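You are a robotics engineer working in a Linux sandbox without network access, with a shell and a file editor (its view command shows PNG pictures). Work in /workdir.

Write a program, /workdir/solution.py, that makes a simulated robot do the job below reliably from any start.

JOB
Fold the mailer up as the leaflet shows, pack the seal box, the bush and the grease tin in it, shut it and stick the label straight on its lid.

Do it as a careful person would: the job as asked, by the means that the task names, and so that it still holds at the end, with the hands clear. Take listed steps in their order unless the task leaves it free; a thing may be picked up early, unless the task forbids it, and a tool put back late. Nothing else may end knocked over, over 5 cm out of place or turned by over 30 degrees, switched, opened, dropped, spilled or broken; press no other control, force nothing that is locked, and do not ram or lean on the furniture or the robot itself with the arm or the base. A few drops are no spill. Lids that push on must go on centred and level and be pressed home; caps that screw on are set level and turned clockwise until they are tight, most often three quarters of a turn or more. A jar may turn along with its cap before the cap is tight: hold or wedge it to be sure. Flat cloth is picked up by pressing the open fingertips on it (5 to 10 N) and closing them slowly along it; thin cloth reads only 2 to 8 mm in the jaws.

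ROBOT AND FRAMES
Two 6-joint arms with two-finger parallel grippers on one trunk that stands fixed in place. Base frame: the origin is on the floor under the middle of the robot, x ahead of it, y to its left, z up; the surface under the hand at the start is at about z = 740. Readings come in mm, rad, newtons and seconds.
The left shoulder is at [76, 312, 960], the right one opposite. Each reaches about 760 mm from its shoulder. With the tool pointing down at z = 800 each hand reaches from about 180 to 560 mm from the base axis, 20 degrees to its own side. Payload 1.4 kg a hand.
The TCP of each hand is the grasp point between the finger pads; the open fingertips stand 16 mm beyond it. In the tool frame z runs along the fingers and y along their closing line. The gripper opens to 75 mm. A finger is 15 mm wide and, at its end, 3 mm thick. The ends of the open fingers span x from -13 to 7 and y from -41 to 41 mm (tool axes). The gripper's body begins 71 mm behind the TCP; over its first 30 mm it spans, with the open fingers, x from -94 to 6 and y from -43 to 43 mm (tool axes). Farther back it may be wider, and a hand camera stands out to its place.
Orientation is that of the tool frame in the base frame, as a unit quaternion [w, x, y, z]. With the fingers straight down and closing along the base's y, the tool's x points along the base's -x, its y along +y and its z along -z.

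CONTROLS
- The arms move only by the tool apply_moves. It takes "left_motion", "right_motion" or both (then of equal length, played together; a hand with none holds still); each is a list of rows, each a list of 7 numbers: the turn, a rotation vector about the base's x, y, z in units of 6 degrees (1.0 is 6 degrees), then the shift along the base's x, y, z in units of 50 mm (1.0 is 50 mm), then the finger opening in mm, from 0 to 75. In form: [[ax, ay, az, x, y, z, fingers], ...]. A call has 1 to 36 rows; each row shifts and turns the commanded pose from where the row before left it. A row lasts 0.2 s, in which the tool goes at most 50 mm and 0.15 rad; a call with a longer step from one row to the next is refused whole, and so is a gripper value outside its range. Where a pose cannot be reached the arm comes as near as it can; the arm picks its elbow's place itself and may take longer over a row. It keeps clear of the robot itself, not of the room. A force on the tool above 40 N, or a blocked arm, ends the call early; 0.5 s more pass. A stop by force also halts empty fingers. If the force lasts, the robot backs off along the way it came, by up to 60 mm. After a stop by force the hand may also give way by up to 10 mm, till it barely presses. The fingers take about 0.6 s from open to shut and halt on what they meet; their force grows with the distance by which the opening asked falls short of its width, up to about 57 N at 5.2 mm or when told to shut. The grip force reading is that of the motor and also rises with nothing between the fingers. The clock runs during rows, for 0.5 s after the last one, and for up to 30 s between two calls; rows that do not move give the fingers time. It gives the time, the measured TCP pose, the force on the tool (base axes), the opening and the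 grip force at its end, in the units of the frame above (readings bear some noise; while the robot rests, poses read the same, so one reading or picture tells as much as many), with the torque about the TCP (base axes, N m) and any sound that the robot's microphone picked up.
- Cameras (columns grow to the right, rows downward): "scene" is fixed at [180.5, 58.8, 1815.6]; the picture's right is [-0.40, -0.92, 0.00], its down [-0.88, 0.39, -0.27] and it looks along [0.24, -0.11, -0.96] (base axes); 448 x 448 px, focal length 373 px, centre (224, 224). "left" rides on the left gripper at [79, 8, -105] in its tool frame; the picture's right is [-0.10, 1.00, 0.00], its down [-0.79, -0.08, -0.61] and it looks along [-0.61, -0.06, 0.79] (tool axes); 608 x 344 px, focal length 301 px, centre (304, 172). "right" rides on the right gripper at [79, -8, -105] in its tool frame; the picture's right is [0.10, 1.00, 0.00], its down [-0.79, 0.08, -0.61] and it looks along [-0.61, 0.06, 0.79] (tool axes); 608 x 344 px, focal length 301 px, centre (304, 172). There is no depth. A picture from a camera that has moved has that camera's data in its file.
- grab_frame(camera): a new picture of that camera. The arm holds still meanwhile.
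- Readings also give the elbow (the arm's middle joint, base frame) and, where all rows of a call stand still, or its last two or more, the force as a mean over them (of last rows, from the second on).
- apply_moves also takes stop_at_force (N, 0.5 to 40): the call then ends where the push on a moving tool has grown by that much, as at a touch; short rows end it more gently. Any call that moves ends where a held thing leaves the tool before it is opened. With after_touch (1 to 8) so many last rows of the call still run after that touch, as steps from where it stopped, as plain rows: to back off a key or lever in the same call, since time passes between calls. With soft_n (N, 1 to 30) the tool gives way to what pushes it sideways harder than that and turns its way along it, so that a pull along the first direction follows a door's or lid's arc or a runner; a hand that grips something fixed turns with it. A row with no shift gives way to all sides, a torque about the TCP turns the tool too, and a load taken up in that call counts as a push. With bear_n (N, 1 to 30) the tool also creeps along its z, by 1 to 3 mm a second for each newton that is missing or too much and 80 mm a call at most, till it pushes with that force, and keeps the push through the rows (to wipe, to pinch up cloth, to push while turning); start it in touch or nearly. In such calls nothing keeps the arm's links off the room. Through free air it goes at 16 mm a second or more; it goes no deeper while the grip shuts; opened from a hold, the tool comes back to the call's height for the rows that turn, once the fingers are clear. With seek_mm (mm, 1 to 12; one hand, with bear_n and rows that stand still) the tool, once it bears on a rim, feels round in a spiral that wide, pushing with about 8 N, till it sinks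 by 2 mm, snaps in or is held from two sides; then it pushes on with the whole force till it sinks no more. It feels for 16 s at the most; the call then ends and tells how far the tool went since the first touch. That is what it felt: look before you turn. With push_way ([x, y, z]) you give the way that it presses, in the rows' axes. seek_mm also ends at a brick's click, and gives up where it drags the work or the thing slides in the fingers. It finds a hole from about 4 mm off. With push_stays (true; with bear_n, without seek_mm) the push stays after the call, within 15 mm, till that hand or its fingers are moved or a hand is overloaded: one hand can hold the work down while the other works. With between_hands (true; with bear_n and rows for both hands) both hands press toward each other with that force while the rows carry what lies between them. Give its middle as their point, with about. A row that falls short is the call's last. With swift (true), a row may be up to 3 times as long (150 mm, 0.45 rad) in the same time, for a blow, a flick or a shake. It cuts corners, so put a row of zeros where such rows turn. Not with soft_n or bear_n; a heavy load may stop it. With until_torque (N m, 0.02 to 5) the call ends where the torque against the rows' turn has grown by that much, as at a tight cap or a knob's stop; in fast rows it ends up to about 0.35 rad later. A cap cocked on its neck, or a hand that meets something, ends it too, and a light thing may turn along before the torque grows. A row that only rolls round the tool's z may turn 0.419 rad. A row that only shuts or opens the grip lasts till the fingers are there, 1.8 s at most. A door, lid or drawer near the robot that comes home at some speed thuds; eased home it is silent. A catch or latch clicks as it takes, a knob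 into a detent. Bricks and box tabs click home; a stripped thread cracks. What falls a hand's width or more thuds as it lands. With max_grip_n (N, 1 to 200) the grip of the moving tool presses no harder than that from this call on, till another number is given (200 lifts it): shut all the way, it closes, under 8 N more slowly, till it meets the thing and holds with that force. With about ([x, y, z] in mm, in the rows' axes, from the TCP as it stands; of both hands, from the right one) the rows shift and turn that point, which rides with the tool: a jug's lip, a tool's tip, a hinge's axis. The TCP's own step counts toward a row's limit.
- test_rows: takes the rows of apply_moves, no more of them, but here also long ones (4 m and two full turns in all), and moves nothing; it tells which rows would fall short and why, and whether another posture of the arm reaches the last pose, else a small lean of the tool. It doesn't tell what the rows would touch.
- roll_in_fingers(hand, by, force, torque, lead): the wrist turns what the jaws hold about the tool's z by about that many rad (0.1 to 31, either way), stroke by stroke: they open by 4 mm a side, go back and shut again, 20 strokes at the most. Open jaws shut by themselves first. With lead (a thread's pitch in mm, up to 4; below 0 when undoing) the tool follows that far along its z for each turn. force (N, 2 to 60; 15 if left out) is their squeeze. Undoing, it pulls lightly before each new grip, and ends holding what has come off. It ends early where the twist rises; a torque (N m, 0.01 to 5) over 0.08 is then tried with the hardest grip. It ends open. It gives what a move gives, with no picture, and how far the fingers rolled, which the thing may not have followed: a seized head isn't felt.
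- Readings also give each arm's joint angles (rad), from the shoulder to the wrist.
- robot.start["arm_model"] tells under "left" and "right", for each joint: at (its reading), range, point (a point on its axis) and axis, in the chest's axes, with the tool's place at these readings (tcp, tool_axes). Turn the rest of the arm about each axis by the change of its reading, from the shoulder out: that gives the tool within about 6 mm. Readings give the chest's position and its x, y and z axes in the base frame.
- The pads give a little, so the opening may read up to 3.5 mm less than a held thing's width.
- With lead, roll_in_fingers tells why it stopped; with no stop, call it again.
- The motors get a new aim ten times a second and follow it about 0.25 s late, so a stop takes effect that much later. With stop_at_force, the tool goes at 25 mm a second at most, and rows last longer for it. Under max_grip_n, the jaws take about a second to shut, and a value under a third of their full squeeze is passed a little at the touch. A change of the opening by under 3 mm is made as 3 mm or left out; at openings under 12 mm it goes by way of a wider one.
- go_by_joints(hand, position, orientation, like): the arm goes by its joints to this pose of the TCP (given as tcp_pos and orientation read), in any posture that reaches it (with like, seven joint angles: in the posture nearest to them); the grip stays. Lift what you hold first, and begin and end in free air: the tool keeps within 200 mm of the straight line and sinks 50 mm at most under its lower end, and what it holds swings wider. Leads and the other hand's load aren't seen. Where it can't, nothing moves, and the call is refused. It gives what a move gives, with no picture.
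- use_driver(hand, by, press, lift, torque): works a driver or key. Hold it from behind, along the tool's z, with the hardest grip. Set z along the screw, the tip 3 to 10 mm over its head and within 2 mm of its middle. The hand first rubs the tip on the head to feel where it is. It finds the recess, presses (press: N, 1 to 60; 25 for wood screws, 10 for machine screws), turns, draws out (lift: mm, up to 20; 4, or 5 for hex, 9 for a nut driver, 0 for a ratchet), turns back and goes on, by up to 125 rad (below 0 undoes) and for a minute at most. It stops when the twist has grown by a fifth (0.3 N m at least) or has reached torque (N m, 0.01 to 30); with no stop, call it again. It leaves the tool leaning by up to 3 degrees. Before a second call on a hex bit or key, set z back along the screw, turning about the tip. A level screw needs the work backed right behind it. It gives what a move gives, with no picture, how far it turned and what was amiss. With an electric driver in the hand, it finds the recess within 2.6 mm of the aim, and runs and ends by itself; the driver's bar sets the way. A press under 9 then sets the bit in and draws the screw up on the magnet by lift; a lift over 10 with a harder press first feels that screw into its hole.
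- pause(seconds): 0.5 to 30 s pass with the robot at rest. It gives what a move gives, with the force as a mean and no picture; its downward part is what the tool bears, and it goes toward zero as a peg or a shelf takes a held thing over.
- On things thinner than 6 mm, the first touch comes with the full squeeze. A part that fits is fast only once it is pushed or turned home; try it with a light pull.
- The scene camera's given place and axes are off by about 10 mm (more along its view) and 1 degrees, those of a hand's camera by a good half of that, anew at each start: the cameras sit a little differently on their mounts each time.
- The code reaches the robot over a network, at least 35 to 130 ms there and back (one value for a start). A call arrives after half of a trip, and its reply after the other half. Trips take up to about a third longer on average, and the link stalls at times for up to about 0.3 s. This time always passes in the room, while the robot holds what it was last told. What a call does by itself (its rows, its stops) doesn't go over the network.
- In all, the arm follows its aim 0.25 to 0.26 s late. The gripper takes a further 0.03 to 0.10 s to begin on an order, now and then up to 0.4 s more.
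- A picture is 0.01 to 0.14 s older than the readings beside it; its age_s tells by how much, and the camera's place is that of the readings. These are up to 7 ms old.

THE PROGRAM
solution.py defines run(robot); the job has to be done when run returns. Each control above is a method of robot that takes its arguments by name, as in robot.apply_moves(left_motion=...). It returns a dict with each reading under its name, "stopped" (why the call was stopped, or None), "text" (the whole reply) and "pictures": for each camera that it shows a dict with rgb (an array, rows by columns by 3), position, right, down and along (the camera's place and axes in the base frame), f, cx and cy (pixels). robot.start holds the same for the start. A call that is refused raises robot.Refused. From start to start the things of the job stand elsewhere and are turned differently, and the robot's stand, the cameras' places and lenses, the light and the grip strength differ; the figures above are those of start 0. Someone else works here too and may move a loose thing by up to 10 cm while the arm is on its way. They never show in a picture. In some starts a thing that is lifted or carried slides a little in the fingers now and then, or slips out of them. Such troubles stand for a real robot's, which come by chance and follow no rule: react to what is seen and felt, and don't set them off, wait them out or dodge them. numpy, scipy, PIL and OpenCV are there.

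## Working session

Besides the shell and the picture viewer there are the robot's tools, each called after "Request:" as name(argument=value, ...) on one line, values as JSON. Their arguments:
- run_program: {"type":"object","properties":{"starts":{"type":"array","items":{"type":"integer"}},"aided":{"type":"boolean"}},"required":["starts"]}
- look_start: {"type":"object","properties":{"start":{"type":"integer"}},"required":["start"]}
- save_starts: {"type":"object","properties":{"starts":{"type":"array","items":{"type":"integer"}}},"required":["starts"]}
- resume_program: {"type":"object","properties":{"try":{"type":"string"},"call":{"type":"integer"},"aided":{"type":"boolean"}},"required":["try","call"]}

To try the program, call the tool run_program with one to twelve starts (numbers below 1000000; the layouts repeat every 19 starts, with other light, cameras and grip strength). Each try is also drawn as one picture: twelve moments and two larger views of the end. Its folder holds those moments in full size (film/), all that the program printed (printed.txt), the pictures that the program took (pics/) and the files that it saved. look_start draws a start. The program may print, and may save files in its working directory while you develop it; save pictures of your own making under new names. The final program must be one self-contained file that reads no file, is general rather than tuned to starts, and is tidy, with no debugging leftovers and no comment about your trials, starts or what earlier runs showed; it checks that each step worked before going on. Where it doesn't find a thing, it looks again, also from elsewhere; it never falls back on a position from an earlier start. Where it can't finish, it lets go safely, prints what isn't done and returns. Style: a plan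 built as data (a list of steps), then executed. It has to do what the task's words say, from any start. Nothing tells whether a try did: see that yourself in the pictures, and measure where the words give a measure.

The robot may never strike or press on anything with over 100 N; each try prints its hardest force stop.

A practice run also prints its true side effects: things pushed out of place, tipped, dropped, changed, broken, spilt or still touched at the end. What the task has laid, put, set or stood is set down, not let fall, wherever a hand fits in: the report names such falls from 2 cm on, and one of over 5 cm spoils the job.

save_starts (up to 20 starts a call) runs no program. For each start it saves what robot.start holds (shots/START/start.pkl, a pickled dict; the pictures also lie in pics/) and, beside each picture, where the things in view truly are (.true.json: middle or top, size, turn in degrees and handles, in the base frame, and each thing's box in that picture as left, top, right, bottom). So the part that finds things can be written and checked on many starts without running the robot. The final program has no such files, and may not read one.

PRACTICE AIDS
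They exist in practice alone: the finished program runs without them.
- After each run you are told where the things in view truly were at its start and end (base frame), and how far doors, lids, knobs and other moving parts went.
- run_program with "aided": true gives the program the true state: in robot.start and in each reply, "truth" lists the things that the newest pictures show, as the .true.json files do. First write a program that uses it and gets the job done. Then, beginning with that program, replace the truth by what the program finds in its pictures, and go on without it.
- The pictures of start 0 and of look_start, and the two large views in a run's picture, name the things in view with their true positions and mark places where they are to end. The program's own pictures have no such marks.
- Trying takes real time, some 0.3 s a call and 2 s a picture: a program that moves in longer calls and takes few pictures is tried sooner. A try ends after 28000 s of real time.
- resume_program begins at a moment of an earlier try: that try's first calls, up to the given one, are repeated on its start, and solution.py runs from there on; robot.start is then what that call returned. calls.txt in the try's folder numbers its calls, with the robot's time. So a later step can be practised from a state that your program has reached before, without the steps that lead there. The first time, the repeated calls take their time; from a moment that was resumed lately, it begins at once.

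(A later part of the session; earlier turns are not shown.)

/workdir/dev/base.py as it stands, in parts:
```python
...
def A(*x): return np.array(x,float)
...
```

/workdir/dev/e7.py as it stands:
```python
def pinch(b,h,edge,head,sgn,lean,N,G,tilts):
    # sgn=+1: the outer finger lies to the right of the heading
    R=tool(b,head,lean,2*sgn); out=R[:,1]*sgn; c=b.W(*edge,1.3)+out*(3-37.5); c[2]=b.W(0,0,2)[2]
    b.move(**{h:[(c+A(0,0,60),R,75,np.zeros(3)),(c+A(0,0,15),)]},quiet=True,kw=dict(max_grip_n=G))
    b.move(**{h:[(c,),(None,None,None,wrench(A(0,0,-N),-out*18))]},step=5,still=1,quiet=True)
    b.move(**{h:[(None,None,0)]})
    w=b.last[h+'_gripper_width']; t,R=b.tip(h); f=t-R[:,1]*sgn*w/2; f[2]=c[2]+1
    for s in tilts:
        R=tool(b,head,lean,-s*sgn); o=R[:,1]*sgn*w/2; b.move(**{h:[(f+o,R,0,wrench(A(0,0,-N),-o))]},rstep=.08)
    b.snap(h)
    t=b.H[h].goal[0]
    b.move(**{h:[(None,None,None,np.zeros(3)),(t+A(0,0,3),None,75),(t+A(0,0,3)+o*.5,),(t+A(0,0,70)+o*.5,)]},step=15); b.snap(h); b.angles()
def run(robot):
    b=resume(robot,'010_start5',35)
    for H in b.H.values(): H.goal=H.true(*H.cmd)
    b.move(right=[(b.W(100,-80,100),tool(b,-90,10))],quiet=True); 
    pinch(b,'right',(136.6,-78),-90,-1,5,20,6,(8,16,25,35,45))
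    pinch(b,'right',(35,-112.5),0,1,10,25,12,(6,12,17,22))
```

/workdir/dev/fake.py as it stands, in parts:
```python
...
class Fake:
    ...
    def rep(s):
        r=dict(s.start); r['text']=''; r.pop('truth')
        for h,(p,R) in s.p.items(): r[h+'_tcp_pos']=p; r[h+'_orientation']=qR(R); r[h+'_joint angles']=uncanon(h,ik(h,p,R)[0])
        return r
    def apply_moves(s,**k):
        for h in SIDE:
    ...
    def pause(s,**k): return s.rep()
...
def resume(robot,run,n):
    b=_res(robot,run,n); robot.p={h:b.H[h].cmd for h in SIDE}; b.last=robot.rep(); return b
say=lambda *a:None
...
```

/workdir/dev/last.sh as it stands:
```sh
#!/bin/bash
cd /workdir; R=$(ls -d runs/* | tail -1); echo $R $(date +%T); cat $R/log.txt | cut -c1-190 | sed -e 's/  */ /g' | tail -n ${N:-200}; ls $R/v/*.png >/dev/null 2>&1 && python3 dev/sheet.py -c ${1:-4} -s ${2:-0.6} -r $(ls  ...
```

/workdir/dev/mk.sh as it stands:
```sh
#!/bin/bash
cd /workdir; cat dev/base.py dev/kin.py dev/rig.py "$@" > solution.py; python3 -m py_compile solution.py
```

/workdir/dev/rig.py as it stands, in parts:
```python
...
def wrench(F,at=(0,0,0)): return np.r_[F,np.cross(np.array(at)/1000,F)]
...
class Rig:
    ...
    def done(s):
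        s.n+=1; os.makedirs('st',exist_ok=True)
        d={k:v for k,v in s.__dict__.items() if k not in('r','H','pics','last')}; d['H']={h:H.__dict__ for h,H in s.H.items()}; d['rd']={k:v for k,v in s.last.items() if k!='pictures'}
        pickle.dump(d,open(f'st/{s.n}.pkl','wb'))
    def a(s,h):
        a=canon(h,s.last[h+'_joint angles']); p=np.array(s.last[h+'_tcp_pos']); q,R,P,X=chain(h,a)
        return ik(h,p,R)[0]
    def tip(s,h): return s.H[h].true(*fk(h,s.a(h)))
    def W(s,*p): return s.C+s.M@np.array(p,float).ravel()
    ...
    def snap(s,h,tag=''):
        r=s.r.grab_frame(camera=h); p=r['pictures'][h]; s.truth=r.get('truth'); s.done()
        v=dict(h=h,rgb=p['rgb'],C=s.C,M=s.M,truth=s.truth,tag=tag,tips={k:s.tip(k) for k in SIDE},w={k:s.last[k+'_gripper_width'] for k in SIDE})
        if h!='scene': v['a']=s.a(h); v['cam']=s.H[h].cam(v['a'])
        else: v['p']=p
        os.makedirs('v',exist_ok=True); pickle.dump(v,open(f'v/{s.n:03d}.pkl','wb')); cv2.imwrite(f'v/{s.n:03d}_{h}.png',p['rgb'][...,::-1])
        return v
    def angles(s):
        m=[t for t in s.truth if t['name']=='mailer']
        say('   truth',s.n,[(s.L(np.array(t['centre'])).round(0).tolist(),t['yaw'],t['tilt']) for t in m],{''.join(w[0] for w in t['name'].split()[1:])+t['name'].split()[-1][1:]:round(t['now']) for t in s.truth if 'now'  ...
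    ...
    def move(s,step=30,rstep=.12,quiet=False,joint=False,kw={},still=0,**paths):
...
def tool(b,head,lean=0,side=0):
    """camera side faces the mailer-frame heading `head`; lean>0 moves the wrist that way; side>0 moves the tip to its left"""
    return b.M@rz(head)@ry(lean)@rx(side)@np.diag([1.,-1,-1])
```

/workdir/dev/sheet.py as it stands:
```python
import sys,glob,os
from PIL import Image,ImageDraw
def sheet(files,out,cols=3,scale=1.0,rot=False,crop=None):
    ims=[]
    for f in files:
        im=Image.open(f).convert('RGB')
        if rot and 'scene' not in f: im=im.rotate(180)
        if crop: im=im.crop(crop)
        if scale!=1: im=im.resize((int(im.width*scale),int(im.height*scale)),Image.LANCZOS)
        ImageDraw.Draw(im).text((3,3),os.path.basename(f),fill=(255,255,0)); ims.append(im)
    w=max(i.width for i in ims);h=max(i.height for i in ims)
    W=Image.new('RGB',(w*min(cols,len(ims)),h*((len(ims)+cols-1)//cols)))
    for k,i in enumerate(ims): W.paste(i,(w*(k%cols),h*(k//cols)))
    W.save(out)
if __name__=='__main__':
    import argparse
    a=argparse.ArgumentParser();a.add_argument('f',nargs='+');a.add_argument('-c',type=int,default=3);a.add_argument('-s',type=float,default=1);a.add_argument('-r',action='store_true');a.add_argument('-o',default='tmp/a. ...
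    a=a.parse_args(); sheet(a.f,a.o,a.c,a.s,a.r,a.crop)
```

Request:
resume_program(try="010_start5", call=35, aided=true)

```text
start 5: the program crashed; ended at 75 s after 10 calls; force stops 0; side effects: pk mailer front is still touched; picture: runs/017_start5/film.png
truly, at the start (base frame, mm): mailer middle [440.0, -51.0, 741.0], turned -91.0 degrees; seal box middle [476.0, 268.0, 748.0], turned -32.0 degrees; mailer inside top [444.0, -51.0, 743.0], turned -91.0 degrees; bush middle [608.0, 206.0, 749.0], turned 171.0 degrees; grease tin middle [608.0, 294.0, 749.0], turned -75.0 degrees; label middle [626.0, -426.0, 815.0], turned -94.0 degrees; mailer front wall middle [357.0, -50.0, 741.0], turned to 0.0 degrees (shut 90.0, open 0.0); mailer right front ear middle [357.0, -161.0, 741.0], turned to -0.0 degrees (shut 90.0, open 0.0); mailer left front ear middle [359.0, 61.0, 741.0], turned to -0.0 degrees (shut 90.0, open 0.0); mailer right outer wall middle [439.0, -171.0, 741.0], turned to -0.0 degrees (shut 90.0, open 0.0); mailer right wall top middle [438.0, -204.0, 741.0], turned to 0.0 degrees (shut 90.0, open 0.0); mailer left outer wall middle [441.0, 70.0, 741.0], turned to -0.0 degrees (shut 90.0, open 0.0); mailer right inner wall middle [438.0, -236.0, 741.0], turned to 0.0 degrees (shut 90.0, open 0.0); mailer left wall top middle [442.0, 103.0, 741.0], turned to 0.0 degrees (shut 90.0, open 0.0); mailer back wall middle [524.0, -51.0, 741.0], turned to -0.0 degrees (shut 90.0, open 0.0); mailer right back ear middle [521.0, -163.0, 741.0], turned to 0.0 degrees (shut 90.0, open 0.0)
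truly, at the end (base frame, mm): mailer middle [441.0, -49.0, 742.0], turned -91.0 degrees; bush middle [608.0, 206.0, 749.0], turned 171.0 degrees; grease tin middle [608.0, 294.0, 749.0], turned -75.0 degrees; label middle [626.0, -426.0, 815.0], turned -94.0 degrees; mailer right front ear middle [356.0, -157.0, 750.0], turned to 20.1 degrees (shut 90.0, open 0.0); mailer front wall middle [357.0, -48.0, 742.0], turned to -0.0 degrees (shut 90.0, open 0.0); mailer right outer wall middle [438.0, -170.0, 742.0], turned to 0.0 degrees (shut 90.0, open 0.0); mailer right wall top middle [438.0, -203.0, 742.0], turned to -0.0 degrees (shut 90.0, open 0.0); mailer right inner wall middle [437.0, -235.0, 742.0], turned to -0.0 degrees (shut 90.0, open 0.0); mailer right back ear middle [521.0, -162.0, 742.0], turned to 0.0 degrees (shut 90.0, open 0.0); mailer back wall middle [524.0, -51.0, 742.0], turned to -0.0 degrees (shut 90.0, open 0.0); mailer left front ear middle [361.0, 63.0, 742.0], turned to 0.0 degrees (shut 90.0, open 0.0); mailer left outer wall middle [443.0, 71.0, 742.0], turned to 0.0 degrees (shut 90.0, open 0.0); mailer right lid wing middle [605.0, -153.0, 742.0], turned to 0.0 degrees (shut 90.0, open 0.0); mailer left wall top middle [444.0, 104.0, 742.0], turned to -0.0 degrees (shut 90.0, open 0.0); mailer left back ear middle [525.0, 60.0, 742.0], turned to 0.0 degrees (shut 90.0, open 0.0)
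truly, parts that move: mailer front wall turns from 90 (shut) to 0 (open) degrees: 0 at the start, 0 to 0 on the way, -0 at the end; mailer right front ear turns from 90 (shut) to 0 (open) degrees: -0 at the start, -0 to 46.2 on the way, 20.1 at the end; mailer left front ear turns from 90 (shut) to 0 (open) degrees: -0 at the start, -0 to -0 on the way, 0 at the end; mailer right outer wall turns from 90 (shut) to 0 (open) degrees: -0 at the start, -0 to -0 on the way, 0 at the end; mailer right wall top turns from 90 (shut) to 0 (open) degrees: 0 at the start, 0 to 0 on the way, -0 at the end; mailer left outer wall turns from 90 (shut) to 0 (open) degrees: -0 at the start, -0 to 0.1 on the way, 0 at the end; mailer right inner wall turns from 90 (shut) to 0 (open) degrees: 0 at the start, 0 to 0 on the way, -0 at the end; mailer left wall top turns from 90 (shut) to 0 (open) degrees: 0 at the start, 0 to 0 on the way, -0 at the end
Traceback (most recent call last):
  File "solution.py", line 271, in run
    pinch(b,'right',(136.6,-78),-90,-1,5,20,6,(8,16,25,35,45))
    ~~~~~^^^^^^^^^^^^^^^^^^^^^^^^^^^^^^^^^^^^^^^^^^^^^^^^^^^^^
  File "solution.py", line 266, in pinch
    b.move(**{h:[(None,None,None,np.zeros(3)),(t+A(0,0,3),None,75),(t+A(0,0,3)+o*.5,),(t+A(0,0,70)+o*.5,)]},step=15); b.snap(h); b.angles()
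    ~~~~~~^^^^^^^^^^^^^^^^^^^^^^^^^^^^^^^^^^^^^^^^^^^^^^^^^^^^^^^^^^^^^^^^^^^^^^^^^^^^^^^^^^^^^^^^^^^^^^^^^^^^^^^^^^
  File "solution.py", line 195, in move
    rows={h:s.rows(h,p,step,rstep,joint) for h,p in paths.items()}; n=max(map(len,rows.values()))+still
            ~~~~~~^^^^^^^^^^^^^^^^^^^^^^
  File "solution.py", line 190, in rows
    if margin(h,a)<0.02: raise RuntimeError(f'{h} out of reach {T} {np.degrees(a)}')
                         ^^^^^^^^^^^^^^^^^^^^^^^^^^^^^^^^^^^^^^^^^^^^^^^^^^^^^^^^^^^
RuntimeError: right out of reach [ 348.7 -156.5  850.9] [ 38.8  50.8 -18.9  87.4 -32.9  52.4]
```

```bash
cd /workdir; dev/last.sh 2 0.6 6 | tail -60
```

```text
runs/017_start5 21:03:43
39 r t 67.3 goal [102.1 -78.1 2. ] err [ 1.7 -3.2 -4.1] rot [-0.6 -0.6 0.1] F [ 0.1 1. 22.5] w 72.9
 truth 39 [([-1.0, 5.0, 3.0], -91.0, 0)] {}
40 r t 69.1 goal [103.5 -81.9 8.1] err [-1.1 1.3 -3.6] rot [-0. 0.5 0.8] F [ 1.2 2.3 27.4] w 70.2
 truth 40 [([-1.0, 5.0, 3.0], -91.0, 0)] {'rfear': 13}
41 r t 70.2 goal [102.4 -82.3 13. ] err [-0.8 2.6 -3. ] rot [0.3 0. 1.2] F [ 0.1 0.8 22.8] w 65.9
 truth 41 [([-1.0, 5.0, 3.0], -91.0, 0)] {'rfear': 25}
42 r t 71.7 goal [100.4 -82.8 18.3] err [-1. 3.1 -4.2] rot [ 0.7 -0. 1. ] F [-1.3 2.2 22.5] w 61.6
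 truth 42 [([-1.0, 5.0, 3.0], -91.0, 0)] {'rfear': 36}
43 r t 72.9 goal [ 97.3 -83.3 23.8] err [ 0.4 3.4 -6.5] rot [ 0.6 -0.6 1.1] F [ 0.2 0. 18.8] w 55.4
 truth 43 [([-1.0, 5.0, 3.0], -91.0, 0)] {'rfear': 46}
44 r t 74.6 goal [ 93.2 -83.7 28.7] err [ -2.6 3.5 -16.1] rot [ 2. 0.4 -0.1] F [-5. 2.7 17.3] w 32.0
 truth 44 [([-3.0, 6.0, 3.0], -91.0, 0)] {'rfear': 20}
```

```bash
cd /workdir; python3 - <<'E'
s=open('dev/e7.py').read()
s=s.replace("(t+A(0,0,3),None,75),(t+A(0,0,3)+o*.5,),(t+A(0,0,70)+o*.5,)]},step=15)","(t+A(0,0,12),tool(b,head,lean,-s*sgn*.8),75),(t+A(0,0,70),tool(b,head,lean))]},step=15)")
s=s[:s.index("def run(")]+'''def run(robot):
    b=resume(robot,'017_start5',45)
    b.move(right=[(None,None,None,np.zeros(3)),(b.W(80,-80,80),tool(b,-90,10,10)),(b.W(60,-80,80),tool(b,0,10))],quiet=True,kw=dict(max_grip_n=200)); b.snap('right'); b.angles()
    pinch(b,'right',(35,-112.5),0,1,10,27,12,(6,12,17,22))
'''
open('dev/e7.py','w').write(s)
s=open('dev/fake.py').read()
s=s.replace("        return r\n    def apply","        r['left_gripper_width']=r['right_gripper_width']=65\n        return r\n    def apply")
open('dev/fake.py','w').write(s)
E
dev/mk.sh dev/e7.py; python3 dev/fake.py 5
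```

```text
dry ok
```

Request:
resume_program(try="017_start5", call=45, aided=true)

```text
start 5: the program ran to its end; ended at 100 s after 12 calls; force stops 0; side effects: none; picture: runs/018_start5/film.png
truly, at the start (base frame, mm): mailer middle [440.0, -51.0, 741.0], turned -91.0 degrees; seal box middle [476.0, 268.0, 748.0], turned -32.0 degrees; mailer inside top [444.0, -51.0, 743.0], turned -91.0 degrees; bush middle [608.0, 206.0, 749.0], turned 171.0 degrees; grease tin middle [608.0, 294.0, 749.0], turned -75.0 degrees; label middle [626.0, -426.0, 815.0], turned -94.0 degrees; mailer front wall middle [357.0, -50.0, 741.0], turned to 0.0 degrees (shut 90.0, open 0.0); mailer right front ear middle [357.0, -161.0, 741.0], turned to -0.0 degrees (shut 90.0, open 0.0); mailer left front ear middle [359.0, 61.0, 741.0], turned to -0.0 degrees (shut 90.0, open 0.0); mailer right outer wall middle [439.0, -171.0, 741.0], turned to -0.0 degrees (shut 90.0, open 0.0); mailer right wall top middle [438.0, -204.0, 741.0], turned to 0.0 degrees (shut 90.0, open 0.0); mailer left outer wall middle [441.0, 70.0, 741.0], turned to -0.0 degrees (shut 90.0, open 0.0); mailer right inner wall middle [438.0, -236.0, 741.0], turned to 0.0 degrees (shut 90.0, open 0.0); mailer left wall top middle [442.0, 103.0, 741.0], turned to 0.0 degrees (shut 90.0, open 0.0); mailer back wall middle [524.0, -51.0, 741.0], turned to -0.0 degrees (shut 90.0, open 0.0); mailer right back ear middle [521.0, -163.0, 741.0], turned to 0.0 degrees (shut 90.0, open 0.0)
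truly, at the end (base frame, mm): mailer middle [425.0, -56.0, 742.0], turned -91.0 degrees; seal box middle [476.0, 268.0, 748.0], turned -32.0 degrees; mailer inside top [429.0, -56.0, 743.0], turned -91.0 degrees; bush middle [608.0, 206.0, 749.0], turned 171.0 degrees; grease tin middle [608.0, 294.0, 749.0], turned -75.0 degrees; label middle [626.0, -426.0, 815.0], turned -94.0 degrees; mailer front wall middle [342.0, -55.0, 742.0], turned to 1.5 degrees (shut 90.0, open 0.0); mailer right front ear middle [342.0, -165.0, 750.0], turned to 20.1 degrees (shut 90.0, open 0.0); mailer right outer wall middle [424.0, -177.0, 742.0], turned to 0.0 degrees (shut 90.0, open 0.0); mailer right wall top middle [424.0, -210.0, 742.0], turned to -0.0 degrees (shut 90.0, open 0.0); mailer left front ear middle [344.0, 56.0, 742.0], turned to 0.0 degrees (shut 90.0, open 0.0); mailer back wall middle [509.0, -57.0, 742.0], turned to -0.0 degrees (shut 90.0, open 0.0); mailer left outer wall middle [427.0, 64.0, 742.0], turned to 0.0 degrees (shut 90.0, open 0.0); mailer right inner wall middle [423.0, -242.0, 742.0], turned to -0.0 degrees (shut 90.0, open 0.0); mailer right back ear middle [506.0, -168.0, 742.0], turned to 0.0 degrees (shut 90.0, open 0.0); mailer left wall top middle [427.0, 97.0, 742.0], turned to -0.0 degrees (shut 90.0, open 0.0)
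truly, parts that move: mailer front wall turns from 90 (shut) to 0 (open) degrees: 0 at the start, 0 to 14 on the way, 1.5 at the end; mailer right front ear turns from 90 (shut) to 0 (open) degrees: -0 at the start, -0 to 46.2 on the way, 20.1 at the end; mailer left front ear turns from 90 (shut) to 0 (open) degrees: -0 at the start, -0 to -0 on the way, 0 at the end; mailer right outer wall turns from 90 (shut) to 0 (open) degrees: -0 at the start, -0 to -0 on the way, 0 at the end; mailer right wall top turns from 90 (shut) to 0 (open) degrees: 0 at the start, 0 to 0 on the way, -0 at the end; mailer left outer wall turns from 90 (shut) to 0 (open) degrees: -0 at the start, -0 to 0.1 on the way, 0 at the end; mailer right inner wall turns from 90 (shut) to 0 (open) degrees: 0 at the start, 0 to 0 on the way, -0 at the end; mailer left wall top turns from 90 (shut) to 0 (open) degrees: 0 at the start, 0 to 0 on the way, -0 at the end
```

```bash
cd /workdir; dev/last.sh 2 0.6 6 | tail -60
```

```text
runs/018_start5 21:05:24
 truth 47 [([2.0, 3.0, 3.0], -90.0, 0)] {'rfear': 20}
50 r t 91.2 goal [ 35.2 -78. 2. ] err [ 3.8 -8.2 -8.5] rot [-1.3 -1.2 0.1] F [-1.3 -0.6 29.3] w 72.5
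 truth 50 [([2.0, 2.0, 2.0], -90.0, 0)] {'rfear': 20}
51 r t 92.2 goal [ 39.8 -86.1 6.7] err [ -0.3 0.1 -10.2] rot [ 1.4 -1.3 -0.9] F [-2. -1.5 29.1] w 72.2
 truth 51 [([2.0, 2.0, 2.0], -90.0, 0)] {'fwall': 6, 'rfear': 20}
52 r t 93.3 goal [ 40.4 -85.5 10.4] err [ -0.5 0.9 -10. ] rot [ 1.2 -1.1 -1.5] F [-2. -2.6 29.2] w 71.8
 truth 52 [([2.0, 2.0, 2.0], -90.0, 0)] {'fwall': 14, 'rfear': 20}
53 r t 95.0 goal [ 40.9 -84.7 13.4] err [ -0.2 8.8 -12.7] rot [ 2.7 -0.9 1. ] F [-0.7 1.3 27.9] w 53.8
 truth 53 [([2.0, 1.0, 2.0], -90.0, 0)] {'fwall': 2, 'rfear': 20}
54 r t 96.1 goal [ 41.5 -83.6 16.4] err [ -1.7 17.1 -15.9] rot [4.1 0.2 1.1] F [-1. 1.3 28.4] w 36.7
 truth 54 [([2.0, 1.0, 2.0], -90.0, 0)] {'fwall': 2, 'rfear': 20}
56 r t 99.6 goal [ 41.5 -83.6 86.4] err [-0.1 -1.9 -0.6] rot [-0.6 -0.4 0.1] F [ 1. -0.7 -1.5] w 74.9
 truth 56 [([5.0, -10.0, 3.0], -91.0, 0)] {'fwall': 2, 'rfear': 20}
 truth 57 [([5.0, -10.0, 3.0], -91.0, 0)] {'fwall': 2, 'rfear': 20}
```

```bash
cd /workdir; cat > dev/e7.py <<'E'
def pinch(b,h,edge,head,sgn,lean,N,G,tilts,rstep=.14):
    R=tool(b,head,lean,2*sgn); out=R[:,1]*sgn; c=b.W(*edge,1.3)+out*(3-37.5); c[2]=b.W(0,0,2)[2]
    b.move(**{h:[(c+A(0,0,60),R,75,np.zeros(3)),(c+A(0,0,15),)]},quiet=True,kw=dict(max_grip_n=G))
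    b.move(**{h:[(c,),(None,None,None,wrench(A(0,0,-N),-out*18))]},step=5,still=1,quiet=True)
    b.move(**{h:[(None,None,0)]})
    w=b.last[h+'_gripper_width']; t,R=b.tip(h); f=t-R[:,1]*sgn*w/2; f[2]=c[2]+1; P=[]
    for s in tilts:
        R=tool(b,head,lean,-s*sgn); o=R[:,1]*sgn*w/2; P.append((f+o,R,0,wrench(A(0,0,-N),-o)))
    b.move(**{h:P},rstep=rstep)
    b.snap(h); b.angles()
    for k in range(3): b.move(**{h:[(None,)]})
    t=b.H[h].goal[0]
    b.move(**{h:[(None,None,None,np.zeros(3)),(t+A(0,0,12),tool(b,head,lean,-s*sgn*.8),75),(t+A(0,0,70),tool(b,head,lean))]},step=15,quiet=True); b.snap(h); b.angles()
def run(robot):
    b=resume(robot,'018_start5',47)
    b.C=b.W(3,-2,0)
    pinch(b,'right',(35,-112.5),0,1,10,18,8,(5,12,19,25))
E
dev/mk.sh dev/e7.py; python3 dev/fake.py 5
```

```text
dry ok
```

Request:
resume_program(try="018_start5", call=47, aided=true)

```text
start 5: the program ran to its end; ended at 98 s after 10 calls; force stops 0; side effects: none; picture: runs/019_start5/film.png
truly, at the start (base frame, mm): mailer middle [440.0, -51.0, 741.0], turned -91.0 degrees; seal box middle [476.0, 268.0, 748.0], turned -32.0 degrees; mailer inside top [444.0, -51.0, 743.0], turned -91.0 degrees; bush middle [608.0, 206.0, 749.0], turned 171.0 degrees; grease tin middle [608.0, 294.0, 749.0], turned -75.0 degrees; label middle [626.0, -426.0, 815.0], turned -94.0 degrees; mailer front wall middle [357.0, -50.0, 741.0], turned to 0.0 degrees (shut 90.0, open 0.0); mailer right front ear middle [357.0, -161.0, 741.0], turned to -0.0 degrees (shut 90.0, open 0.0); mailer left front ear middle [359.0, 61.0, 741.0], turned to -0.0 degrees (shut 90.0, open 0.0); mailer right outer wall middle [439.0, -171.0, 741.0], turned to -0.0 degrees (shut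 90.0, open 0.0); mailer right wall top middle [438.0, -204.0, 741.0], turned to 0.0 degrees (shut 90.0, open 0.0); mailer left outer wall middle [441.0, 70.0, 741.0], turned to -0.0 degrees (shut 90.0, open 0.0); mailer right inner wall middle [438.0, -236.0, 741.0], turned to 0.0 degrees (shut 90.0, open 0.0); mailer left wall top middle [442.0, 103.0, 741.0], turned to 0.0 degrees (shut 90.0, open 0.0); mailer back wall middle [524.0, -51.0, 741.0], turned to -0.0 degrees (shut 90.0, open 0.0); mailer right back ear middle [521.0, -163.0, 741.0], turned to 0.0 degrees (shut 90.0, open 0.0)
truly, at the end (base frame, mm): mailer middle [426.0, -56.0, 742.0], turned -91.0 degrees; seal box middle [476.0, 268.0, 748.0], turned -32.0 degrees; mailer inside top [430.0, -56.0, 743.0], turned -91.0 degrees; bush middle [608.0, 206.0, 749.0], turned 171.0 degrees; grease tin middle [608.0, 294.0, 749.0], turned -75.0 degrees; label middle [626.0, -426.0, 815.0], turned -94.0 degrees; mailer front wall middle [342.0, -55.0, 742.0], turned to 0.0 degrees (shut 90.0, open 0.0); mailer right front ear middle [342.0, -164.0, 750.0], turned to 20.1 degrees (shut 90.0, open 0.0); mailer right outer wall middle [424.0, -176.0, 742.0], turned to 0.0 degrees (shut 90.0, open 0.0); mailer right wall top middle [423.0, -209.0, 742.0], turned to -0.0 degrees (shut 90.0, open 0.0); mailer left front ear middle [345.0, 57.0, 742.0], turned to 0.0 degrees (shut 90.0, open 0.0); mailer back wall middle [509.0, -57.0, 742.0], turned to -0.0 degrees (shut 90.0, open 0.0); mailer right inner wall middle [423.0, -241.0, 742.0], turned to -0.0 degrees (shut 90.0, open 0.0); mailer left outer wall middle [427.0, 65.0, 742.0], turned to 0.0 degrees (shut 90.0, open 0.0); mailer right back ear middle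 [506.0, -168.0, 742.0], turned to 0.0 degrees (shut 90.0, open 0.0); mailer left wall top middle [428.0, 98.0, 742.0], turned to -0.0 degrees (shut 90.0, open 0.0)
truly, parts that move: mailer front wall turns from 90 (shut) to 0 (open) degrees: 0 at the start, 0 to 0 on the way, 0 at the end; mailer right front ear turns from 90 (shut) to 0 (open) degrees: -0 at the start, -0 to 20.1 on the way, 20.1 at the end; mailer left front ear turns from 90 (shut) to 0 (open) degrees: -0 at the start, -0 to -0 on the way, 0 at the end; mailer right outer wall turns from 90 (shut) to 0 (open) degrees: -0 at the start, -0 to -0 on the way, 0 at the end; mailer right wall top turns from 90 (shut) to 0 (open) degrees: 0 at the start, 0 to 0 on the way, -0 at the end; mailer left outer wall turns from 90 (shut) to 0 (open) degrees: -0 at the start, -0 to -0 on the way, 0 at the end; mailer right inner wall turns from 90 (shut) to 0 (open) degrees: 0 at the start, 0 to 0 on the way, -0 at the end; mailer left wall top turns from 90 (shut) to 0 (open) degrees: 0 at the start, 0 to 0 on the way, -0 at the end
```

```bash
cd /workdir; dev/last.sh 2 0.8 2 | tail -60
```

```text
runs/019_start5 21:06:59
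50 r t 90.5 goal [ 35.2 -78. 2. ] err [ 1.1 -2.8 -3. ] rot [-0.3 -0.6 0.2] F [-0.5 -0.4 21.4] w 70.6
 truth 50 [([-1.0, 4.0, 2.0], -90.0, 0)] {'rfear': 20}
51 r t 92.0 goal [ 38.9 -77.6 17.7] err [-1.2 7.3 -6. ] rot [ 2.1 -0.2 1. ] F [-0.8 1.8 16.4] w 56.9
 truth 51 [([-1.0, 3.0, 2.0], -90.0, 0)] {'rfear': 20}
 truth 52 [([-1.0, 3.0, 2.0], -90.0, 0)] {'rfear': 20}
53 r t 92.9 goal [ 38.9 -77.6 17.7] err [-1. 11.4 -9. ] rot [2.4 0.3 1.1] F [-0.2 2.3 16.5] w 41.0
 truth 53 [([-1.0, 2.0, 2.0], -90.0, 0)] {'rfear': 20}
54 r t 93.8 goal [ 38.9 -77.6 17.7] err [ -0.8 15. -12.5] rot [3.2 0.7 1.1] F [-2.2 5.2 16.7] w 27.3
 truth 54 [([-1.0, 1.0, 2.0], -90.0, 0)] {'rfear': 20}
55 r t 94.6 goal [ 38.9 -77.6 17.7] err [ -2.6 17.7 -14.1] rot [3.8 1.1 1.2] F [-1.5 4.3 15.3] w 14.4
 truth 55 [([-0.0, -1.0, 2.0], -90.0, 0)] {'rfear': 20}
 truth 57 [([2.0, -7.0, 3.0], -91.0, 0)] {'rfear': 20}
```

```bash
cd /workdir; python3 - <<'E'
from PIL import Image
fs=['runs/016_start5/v/039_right.png','runs/016_start5/v/042_right.png','runs/015_start5/v/040_right.png']
im=Image.new('RGB',(1200,400))
for i,f in enumerate(fs): im.paste(Image.open(f).crop((185,155,265,235)).resize((400,400),Image.BICUBIC),(400*i,0))
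im.save('tmp/a.png')
E
```

```text
(no output)
```

View /workdir/tmp/a.png

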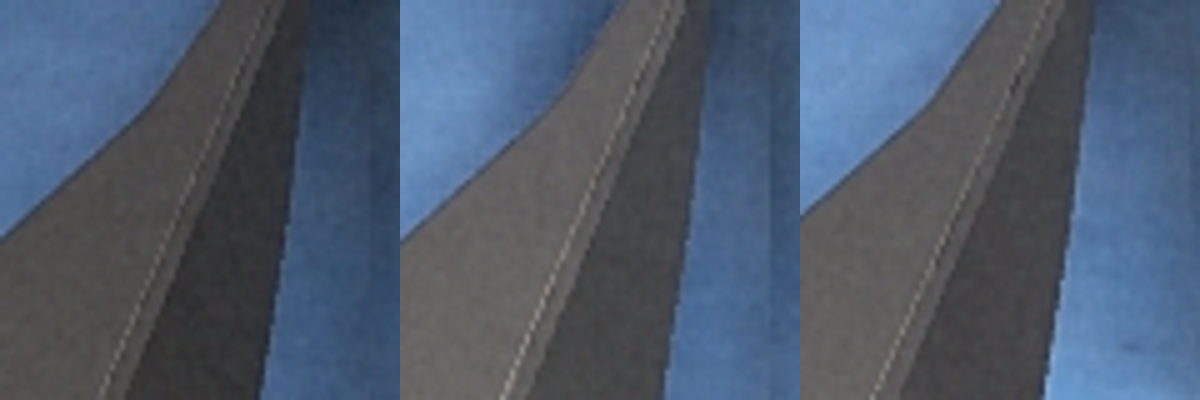

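```bash
cd /workdir; python3 - <<'E'
from PIL import Image
fs=['runs/016_start5/v/039_right.png','runs/016_start5/v/042_right.png','runs/015_start5/v/040_right.png']
im=Image.new('RGB',(1200,400))
for i,f in enumerate(fs): im.paste(Image.open(f).rotate(180).crop((185,150,255,220)).resize((400,400),Image.BICUBIC),(400*i,0))
im.save('tmp/a.png')
E
```

```text
(no output)
```

View /workdir/tmp/a.png

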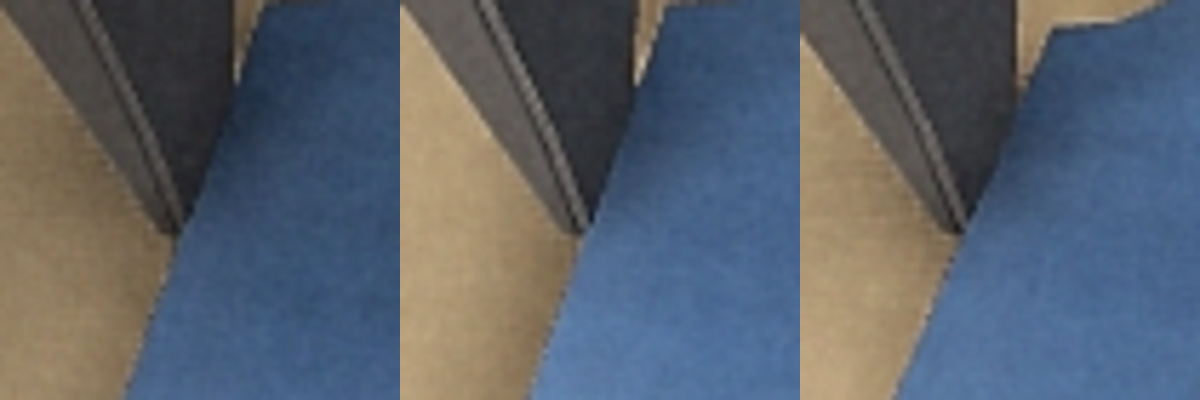

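```bash
cd /workdir; cat > dev/e7.py <<'E'
def pinch(b,h,edge,head,sgn,lean,N,G,tilts,rstep=.14):
    R=tool(b,head,lean,3*sgn); out=R[:,1]*sgn; c=b.W(*edge,1.3)+out*(3-37.5); c[2]=b.W(0,0,2)[2]
    b.move(**{h:[(c+A(0,0,60),R,75,np.zeros(3)),(c+A(0,0,15),)]},quiet=True,kw=dict(max_grip_n=G))
    b.move(**{h:[(c,),(None,None,None,wrench(A(0,0,-N),-out*12))]},step=5,still=1,quiet=True)
    b.move(**{h:[(None,None,0)]}); b.snap(h)
    w=b.last[h+'_gripper_width']; t,R=b.tip(h); f=b.H[h].goal[0]-R[:,1]*sgn*w/2; f[2]=c[2]+1
    for s in tilts:
        R=tool(b,head,lean,-s*sgn); o=R[:,1]*sgn*w/2
        b.move(**{h:[(f+o,R,0,wrench(A(0,0,-N),-o))]},rstep=rstep,quiet=True)
        say(s,[round(t['now'],1) for t in b.truth if t['name']=='mailer front wall'],b.last[h+'_gripper_width'],b.last[h+'_grasp_force'],b.M.T@np.array(b.last[h+'_ft_force']),b.M.T@np.array(b.last[h+'_torque'])*100); b.snap(h)
    t=b.H[h].goal[0]
    b.move(**{h:[(None,None,None,np.zeros(3)),(t+A(0,0,12),tool(b,head,lean,-s*sgn*.8),75),(t+A(0,0,70),tool(b,head,lean))]},step=15,quiet=True); b.snap(h); b.angles()
def run(robot):
    b=resume(robot,'018_start5',47)
    b.C=b.W(3,-2,0)
    pinch(b,'right',(35,-112.5),0,1,0,25,10,(0,4,7,10,13,16,19))
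E
dev/mk.sh dev/e7.py; sed -i "s/r.pop('truth')/r['truth']=[]/" dev/fake.py; python3 dev/fake.py 5
```

```text
dry ok
```

Request:
resume_program(try="018_start5", call=47, aided=true)

```text
start 5: the program ran to its end; ended at 103 s after 20 calls; force stops 0; side effects: none; picture: runs/020_start5/film.png
truly, at the start (base frame, mm): mailer middle [440.0, -51.0, 741.0], turned -91.0 degrees; seal box middle [476.0, 268.0, 748.0], turned -32.0 degrees; mailer inside top [444.0, -51.0, 743.0], turned -91.0 degrees; bush middle [608.0, 206.0, 749.0], turned 171.0 degrees; grease tin middle [608.0, 294.0, 749.0], turned -75.0 degrees; label middle [626.0, -426.0, 815.0], turned -94.0 degrees; mailer front wall middle [357.0, -50.0, 741.0], turned to 0.0 degrees (shut 90.0, open 0.0); mailer right front ear middle [357.0, -161.0, 741.0], turned to -0.0 degrees (shut 90.0, open 0.0); mailer left front ear middle [359.0, 61.0, 741.0], turned to -0.0 degrees (shut 90.0, open 0.0); mailer right outer wall middle [439.0, -171.0, 741.0], turned to -0.0 degrees (shut 90.0, open 0.0); mailer right wall top middle [438.0, -204.0, 741.0], turned to 0.0 degrees (shut 90.0, open 0.0); mailer left outer wall middle [441.0, 70.0, 741.0], turned to -0.0 degrees (shut 90.0, open 0.0); mailer right inner wall middle [438.0, -236.0, 741.0], turned to 0.0 degrees (shut 90.0, open 0.0); mailer left wall top middle [442.0, 103.0, 741.0], turned to 0.0 degrees (shut 90.0, open 0.0); mailer back wall middle [524.0, -51.0, 741.0], turned to -0.0 degrees (shut 90.0, open 0.0); mailer right back ear middle [521.0, -163.0, 741.0], turned to 0.0 degrees (shut 90.0, open 0.0)
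truly, at the end (base frame, mm): mailer middle [438.0, -54.0, 742.0], turned -90.0 degrees; seal box middle [476.0, 268.0, 748.0], turned -32.0 degrees; mailer inside top [442.0, -54.0, 743.0], turned -90.0 degrees; bush middle [608.0, 206.0, 749.0], turned 171.0 degrees; grease tin middle [608.0, 294.0, 749.0], turned -75.0 degrees; label middle [626.0, -426.0, 815.0], turned -94.0 degrees; mailer front wall middle [355.0, -54.0, 745.0], turned to 7.2 degrees (shut 90.0, open 0.0); mailer right front ear middle [357.0, -164.0, 753.0], turned to 20.1 degrees (shut 90.0, open 0.0); mailer right outer wall middle [438.0, -175.0, 742.0], turned to 0.0 degrees (shut 90.0, open 0.0); mailer left front ear middle [356.0, 57.0, 745.0], turned to 0.0 degrees (shut 90.0, open 0.0); mailer right wall top middle [438.0, -207.0, 742.0], turned to -0.0 degrees (shut 90.0, open 0.0); mailer back wall middle [522.0, -54.0, 742.0], turned to -0.0 degrees (shut 90.0, open 0.0); mailer left outer wall middle [438.0, 66.0, 742.0], turned to 0.0 degrees (shut 90.0, open 0.0); mailer right inner wall middle [438.0, -240.0, 742.0], turned to -0.0 degrees (shut 90.0, open 0.0); mailer right back ear middle [520.0, -165.0, 742.0], turned to 0.0 degrees (shut 90.0, open 0.0); mailer left wall top middle [438.0, 99.0, 742.0], turned to -0.0 degrees (shut 90.0, open 0.0)
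truly, parts that move: mailer front wall turns from 90 (shut) to 0 (open) degrees: 0 at the start, 0 to 24.5 on the way, 7.2 at the end; mailer right front ear turns from 90 (shut) to 0 (open) degrees: -0 at the start, -0 to 20.1 on the way, 20.1 at the end; mailer left front ear turns from 90 (shut) to 0 (open) degrees: -0 at the start, -0 to -0 on the way, 0 at the end; mailer right outer wall turns from 90 (shut) to 0 (open) degrees: -0 at the start, -0 to -0 on the way, 0 at the end; mailer right wall top turns from 90 (shut) to 0 (open) degrees: 0 at the start, 0 to 0 on the way, -0 at the end; mailer left outer wall turns from 90 (shut) to 0 (open) degrees: -0 at the start, -0 to -0 on the way, 0 at the end; mailer right inner wall turns from 90 (shut) to 0 (open) degrees: 0 at the start, 0 to 0 on the way, -0 at the end; mailer left wall top turns from 90 (shut) to 0 (open) degrees: 0 at the start, 0 to 0 on the way, -0 at the end
```

```bash
cd /workdir; dev/last.sh 2 0.8 2 | tail -60; cat > dev/zoom.py <<'E'
import sys,glob
from PIL import Image
R=sorted(glob.glob('/workdir/runs/*'))[-1]; x,y,w=map(int,sys.argv[1:4]); fs=sorted(glob.glob(R+'/v/*.png'))[:8]
im=Image.new('RGB',(1200,300*((len(fs)+3)//4)))
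for i,f in enumerate(fs): im.paste(Image.open(f).rotate(180).crop((x,y,x+w,y+w)).resize((298,298),Image.BICUBIC),(300*(i%4),300*(i//4)))
im.save('/workdir/tmp/a.png')
E
python3 dev/zoom.py 180 155 60
```

```text
runs/020_start5 21:10:24
50 r t 91.2 goal [ 35. -78. 2.] err [ 1.8 -7.6 -7.3] rot [-1.6 -0.7 -0. ] F [-1.2 -2.6 28.3] w 68.2
 truth 50 [([-1.0, 3.0, 2.0], -90.0, 0)] {'rfear': 20}
0 [1.3] 67.9 7.9 [-1.1 -1.5 28.7] [108.1 -6.7 7. ]
4 [6.2] 67.9 6.8 [-2.8 -2.7 27.2] [113.1 -5.6 -8. ]
7 [10.1] 67.5 11.5 [-3.1 -1.7 29.5] [123. -0.5 3. ]
10 [13.9] 67.5 10.1 [-0.7 -3.2 27.5] [119.9 10.5 -5. ]
13 [17.0] 67.1 9.1 [-1.5 -2.5 28.7] [116.9 8.5 2. ]
16 [20.9] 66.7 7.5 [-2.7 -0.4 30.9] [120. 1.5 0. ]
19 [24.4] 66.3 5.4 [-1.1 -1.8 28.2] [112.9 8.4 -6. ]
 truth 67 [([-1.0, 5.0, 3.0], -90.0, 0)] {'fwall': 7, 'rfear': 20}
```

View /workdir/tmp/a.png

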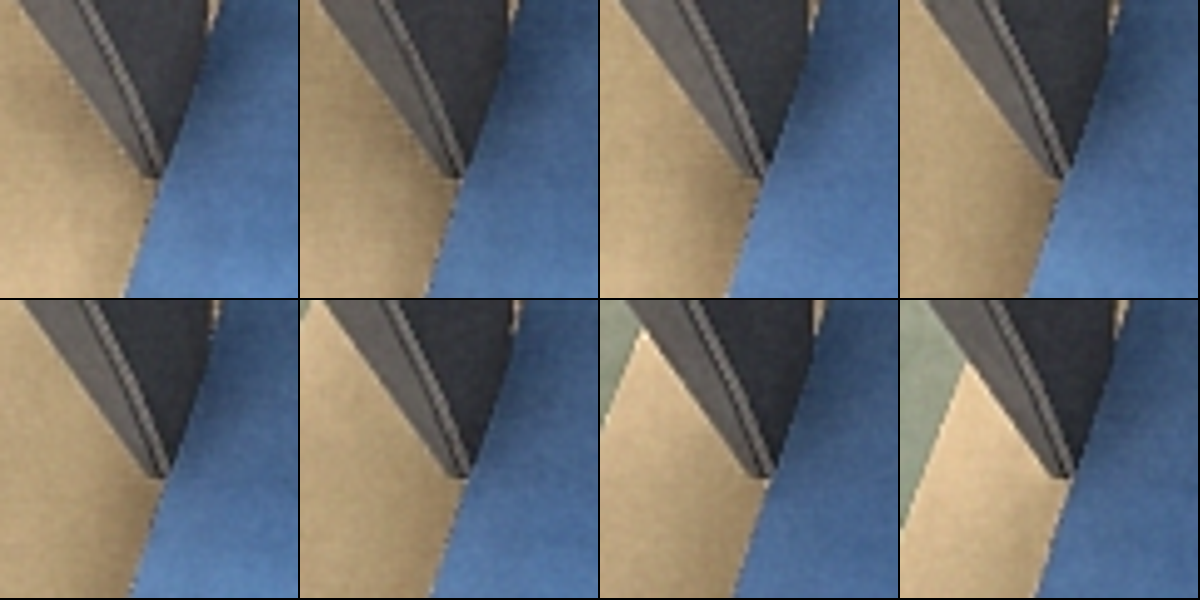

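```bash
cd /workdir; cat > dev/e7.py <<'E'
def now(b,*n): return [round(t['now'],1) for k in n for t in b.truth if t['name']=='mailer '+k]
def run(robot):
    b=resume(robot,'020_start5',67)
    u=40; R=tool(b,0,15,28); d=b.M.T@R[:,2]; RL=tool(b,160,30)
    def at(th,w,back=0):
        c,s=np.cos(np.radians(th)),np.sin(np.radians(th))
        p=A(u,-54-58.5*c-1.5*s,1.5+58.5*s-1.5*c)+d*7*A(0,1,1) if th<72 else A(u,-54-51*c-1.5*s,1.5+51*s-1.5*c)
        return b.W(p)-R[:,1]*(w/2 if w else -3)
    b.move(left=[(b.W(-55,35,90),RL,0),(b.W(-55,35,15),)],right=[(b.W(u,-125,50)-R[:,1]*20,R,40),(b.W(u,-122,12)-R[:,1]*20,)],kw=dict(max_grip_n=200),quiet=True)
    b.move(left=[(b.W(-55,35,3),),(None,None,None,A(0,0,-10))],right=[(b.W(u,-122,2.5)-R[:,1]*20,)],step=6)
    b.move(right=[(b.W(u,-107,3)-R[:,1]*20,)],step=4); b.snap('scene')
    b.move(right=[(at(t,40),) for t in(15,25,35,45)],step=8); b.snap('right')
    b.move(right=[(at(45,0),None,0)],step=8,quiet=True)
    prev=45
    for top in(65,90,115,140,160,175):
        b.move(right=[(at(t,0),) for t in np.linspace(prev,top,6)],step=10,still=3,quiet=True); a=now(b,'front wall','right front ear'); F=b.M.T@np.array(b.last['right_ft_force'])
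        if top in(90,160): b.snap('scene')
        prev=top*.57-17
        b.move(right=[(at(t,0),) for t in np.linspace(top,prev,7)],step=10,quiet=True); say(top,a,F,'->',now(b,'front wall','right front ear'))
    b.last=robot.pause(seconds=25); b.done(); b.snap('scene'); b.angles()
E
dev/mk.sh dev/e7.py; python3 dev/fake.py 5
```

```text
dry ok
```

Request:
resume_program(try="020_start5", call=67, aided=true)

```text
start 5: the program ran to its end; ended at 176 s after 23 calls; force stops 0; side effects: pk mailer is still touched; picture: runs/021_start5/film.png
truly, at the start (base frame, mm): mailer middle [440.0, -51.0, 741.0], turned -91.0 degrees; seal box middle [476.0, 268.0, 748.0], turned -32.0 degrees; mailer inside top [444.0, -51.0, 743.0], turned -91.0 degrees; bush middle [608.0, 206.0, 749.0], turned 171.0 degrees; grease tin middle [608.0, 294.0, 749.0], turned -75.0 degrees; label middle [626.0, -426.0, 815.0], turned -94.0 degrees; mailer front wall middle [357.0, -50.0, 741.0], turned to 0.0 degrees (shut 90.0, open 0.0); mailer right front ear middle [357.0, -161.0, 741.0], turned to -0.0 degrees (shut 90.0, open 0.0); mailer left front ear middle [359.0, 61.0, 741.0], turned to -0.0 degrees (shut 90.0, open 0.0); mailer right outer wall middle [439.0, -171.0, 741.0], turned to -0.0 degrees (shut 90.0, open 0.0); mailer right wall top middle [438.0, -204.0, 741.0], turned to 0.0 degrees (shut 90.0, open 0.0); mailer left outer wall middle [441.0, 70.0, 741.0], turned to -0.0 degrees (shut 90.0, open 0.0); mailer right inner wall middle [438.0, -236.0, 741.0], turned to 0.0 degrees (shut 90.0, open 0.0); mailer left wall top middle [442.0, 103.0, 741.0], turned to 0.0 degrees (shut 90.0, open 0.0); mailer back wall middle [524.0,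 -51.0, 741.0], turned to -0.0 degrees (shut 90.0, open 0.0); mailer right back ear middle [521.0, -163.0, 741.0], turned to 0.0 degrees (shut 90.0, open 0.0)
truly, at the end (base frame, mm): mailer middle [438.0, -54.0, 741.0], turned -90.0 degrees; seal box middle [476.0, 268.0, 748.0], turned -32.0 degrees; mailer inside top [442.0, -54.0, 743.0], turned -90.0 degrees; bush middle [608.0, 206.0, 749.0], turned 171.0 degrees; grease tin middle [608.0, 294.0, 749.0], turned -75.0 degrees; label middle [626.0, -426.0, 815.0], turned -94.0 degrees; mailer front wall middle [355.0, -54.0, 746.0], turned to 8.7 degrees (shut 90.0, open 0.0); mailer left back ear middle [520.0, 57.0, 742.0], turned to 0.0 degrees (shut 90.0, open 0.0); mailer left outer wall middle [438.0, 66.0, 742.0], turned to 0.0 degrees (shut 90.0, open 0.0); mailer back wall middle [522.0, -54.0, 741.0], turned to 0.0 degrees (shut 90.0, open 0.0); mailer right front ear middle [358.0, -164.0, 754.0], turned to 20.1 degrees (shut 90.0, open 0.0); mailer left wall top middle [438.0, 99.0, 742.0], turned to -0.0 degrees (shut 90.0, open 0.0); mailer right outer wall middle [438.0, -175.0, 742.0], turned to 0.0 degrees (shut 90.0, open 0.0); mailer left front ear middle [356.0, 57.0, 746.0], turned to 0.0 degrees (shut 90.0, open 0.0); mailer left inner wall middle [438.0, 131.0, 742.0], turned to -0.0 degrees (shut 90.0, open 0.0); mailer left lid wing middle [604.0, 47.0, 742.0], turned to 0.0 degrees (shut 90.0, open 0.0)
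truly, parts that move: mailer front wall turns from 90 (shut) to 0 (open) degrees: 0 at the start, 0 to 24.5 on the way, 8.7 at the end; mailer right front ear turns from 90 (shut) to 0 (open) degrees: -0 at the start, -0 to 20.1 on the way, 20.1 at the end; mailer left front ear turns from 90 (shut) to 0 (open) degrees: -0 at the start, -0 to -0 on the way, 0 at the end; mailer right outer wall turns from 90 (shut) to 0 (open) degrees: -0 at the start, -0 to -0 on the way, 0 at the end; mailer right wall top turns from 90 (shut) to 0 (open) degrees: 0 at the start, 0 to 0 on the way, -0 at the end; mailer left outer wall turns from 90 (shut) to 0 (open) degrees: -0 at the start, -0 to -0 on the way, 0 at the end; mailer right inner wall turns from 90 (shut) to 0 (open) degrees: 0 at the start, 0 to 0 on the way, -0 at the end; mailer left wall top turns from 90 (shut) to 0 (open) degrees: 0 at the start, 0 to 0 on the way, -0 at the end
```

```bash
cd /workdir; dev/last.sh 3 0.8 6 | tail -60
```

```text
runs/021_start5 21:13:44
69 l t 109.2 goal [-55. 35. 3.] err [-2. -1.7 -3. ] rot [-0.1 0.5 0.1] F [-2.4 -2.4 13.5] w 0.0
69 r t 109.2 goal [ 42.4 -104.3 11.6] err [-1.2 1.1 1.1] rot [0.2 0.2 0. ] F [-1.2 -0.7 -0.1] w 40.2
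 truth 69 [([-1.0, 5.0, 2.0], -90.0, 0)] {'fwall': 7, 'rfear': 20}
70 r t 110.6 goal [ 42.4 -89.3 12.1] err [ -0.5 -12.1 -0.6] rot [-2.1 -0. 0.8] F [ 0.8 -6.5 6.5] w 40.2
 truth 70 [([-1.0, 5.0, 2.0], -90.0, 0)] {'fwall': 7, 'rfear': 20}
72 r t 112.8 goal [ 42.4 -75.5 44.9] err [ 1.2 -1.4 -3.3] rot [-0.3 -0.4 -0.2] F [0.7 0.1 0.1] w 40.2
 truth 72 [([-1.0, 5.0, 2.0], -90.0, 0)] {'fwall': 9, 'rfear': 20}
65 [9.2, 20.1] [ 0.6 -0.3 -1. ] -> [8.7, 20.1]
90 [8.7, 20.1] [ 1.4 -0.9 1. ] -> [8.7, 20.1]
115 [8.7, 20.1] [ 0. -0.2 0.6] -> [8.7, 20.1]
140 [8.7, 20.1] [-0.8 0.3 0.3] -> [8.7, 20.1]
160 [8.7, 20.1] [ 1.3 -0.6 1. ] -> [8.7, 20.1]
175 [8.7, 20.1] [ 0.6 -1.1 0.2] -> [8.7, 20.1]
 truth 90 [([-1.0, 5.0, 2.0], -90.0, 0)] {'fwall': 9, 'rfear': 20}
```

```bash
cd /workdir; cat > dev/e7.py <<'E'
def now(b,*n): return [round(t['now'],1) for k in n for t in b.truth if t['name']=='mailer '+k]
def run(robot):
    b=resume(robot,'021_start5',69)
    R=tool(b,-90,5,-28); d=b.M.T@R[:,2]; v=-80; z0=1.5+26*np.sin(np.radians(7))
    def at(th):
        c,s=np.cos(np.radians(th)),np.sin(np.radians(th))
        p=A(87.3+49.3*c+1.5*s,v,z0+49.3*s-1.5*c)+d*8*A(1,0,1) if th<72 else A(87.3+41*c+1.5*s,v,z0+41*s-1.5*c)
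        return b.W(p)-R[:,1]*3+b.M@A(0,-4,0)
    b.move(right=[(b.W(40,-125,70),),(b.W(160,-84,70),R,0),(b.W(150,-84,12),)],quiet=True); b.snap('scene')
    prev=20
    for top in(45,65,90,115,140,160,178):
        b.move(right=[(at(t),) for t in np.linspace(prev,top,6)],step=10,still=3,quiet=True); a=now(b,'front wall','right front ear'); F=b.M.T@np.array(b.last['right_ft_force'])
        if top in(90,160): b.snap('scene')
        prev=top*.57-19
        b.move(right=[(at(t),) for t in np.linspace(top,prev,7)],step=10,quiet=True); say(top,a,F,'->',now(b,'front wall','right front ear'))
    b.last=robot.pause(seconds=25); b.done(); b.snap('scene'); b.angles()
E
dev/mk.sh dev/e7.py; python3 dev/fake.py 5
```

```text
dry ok
```

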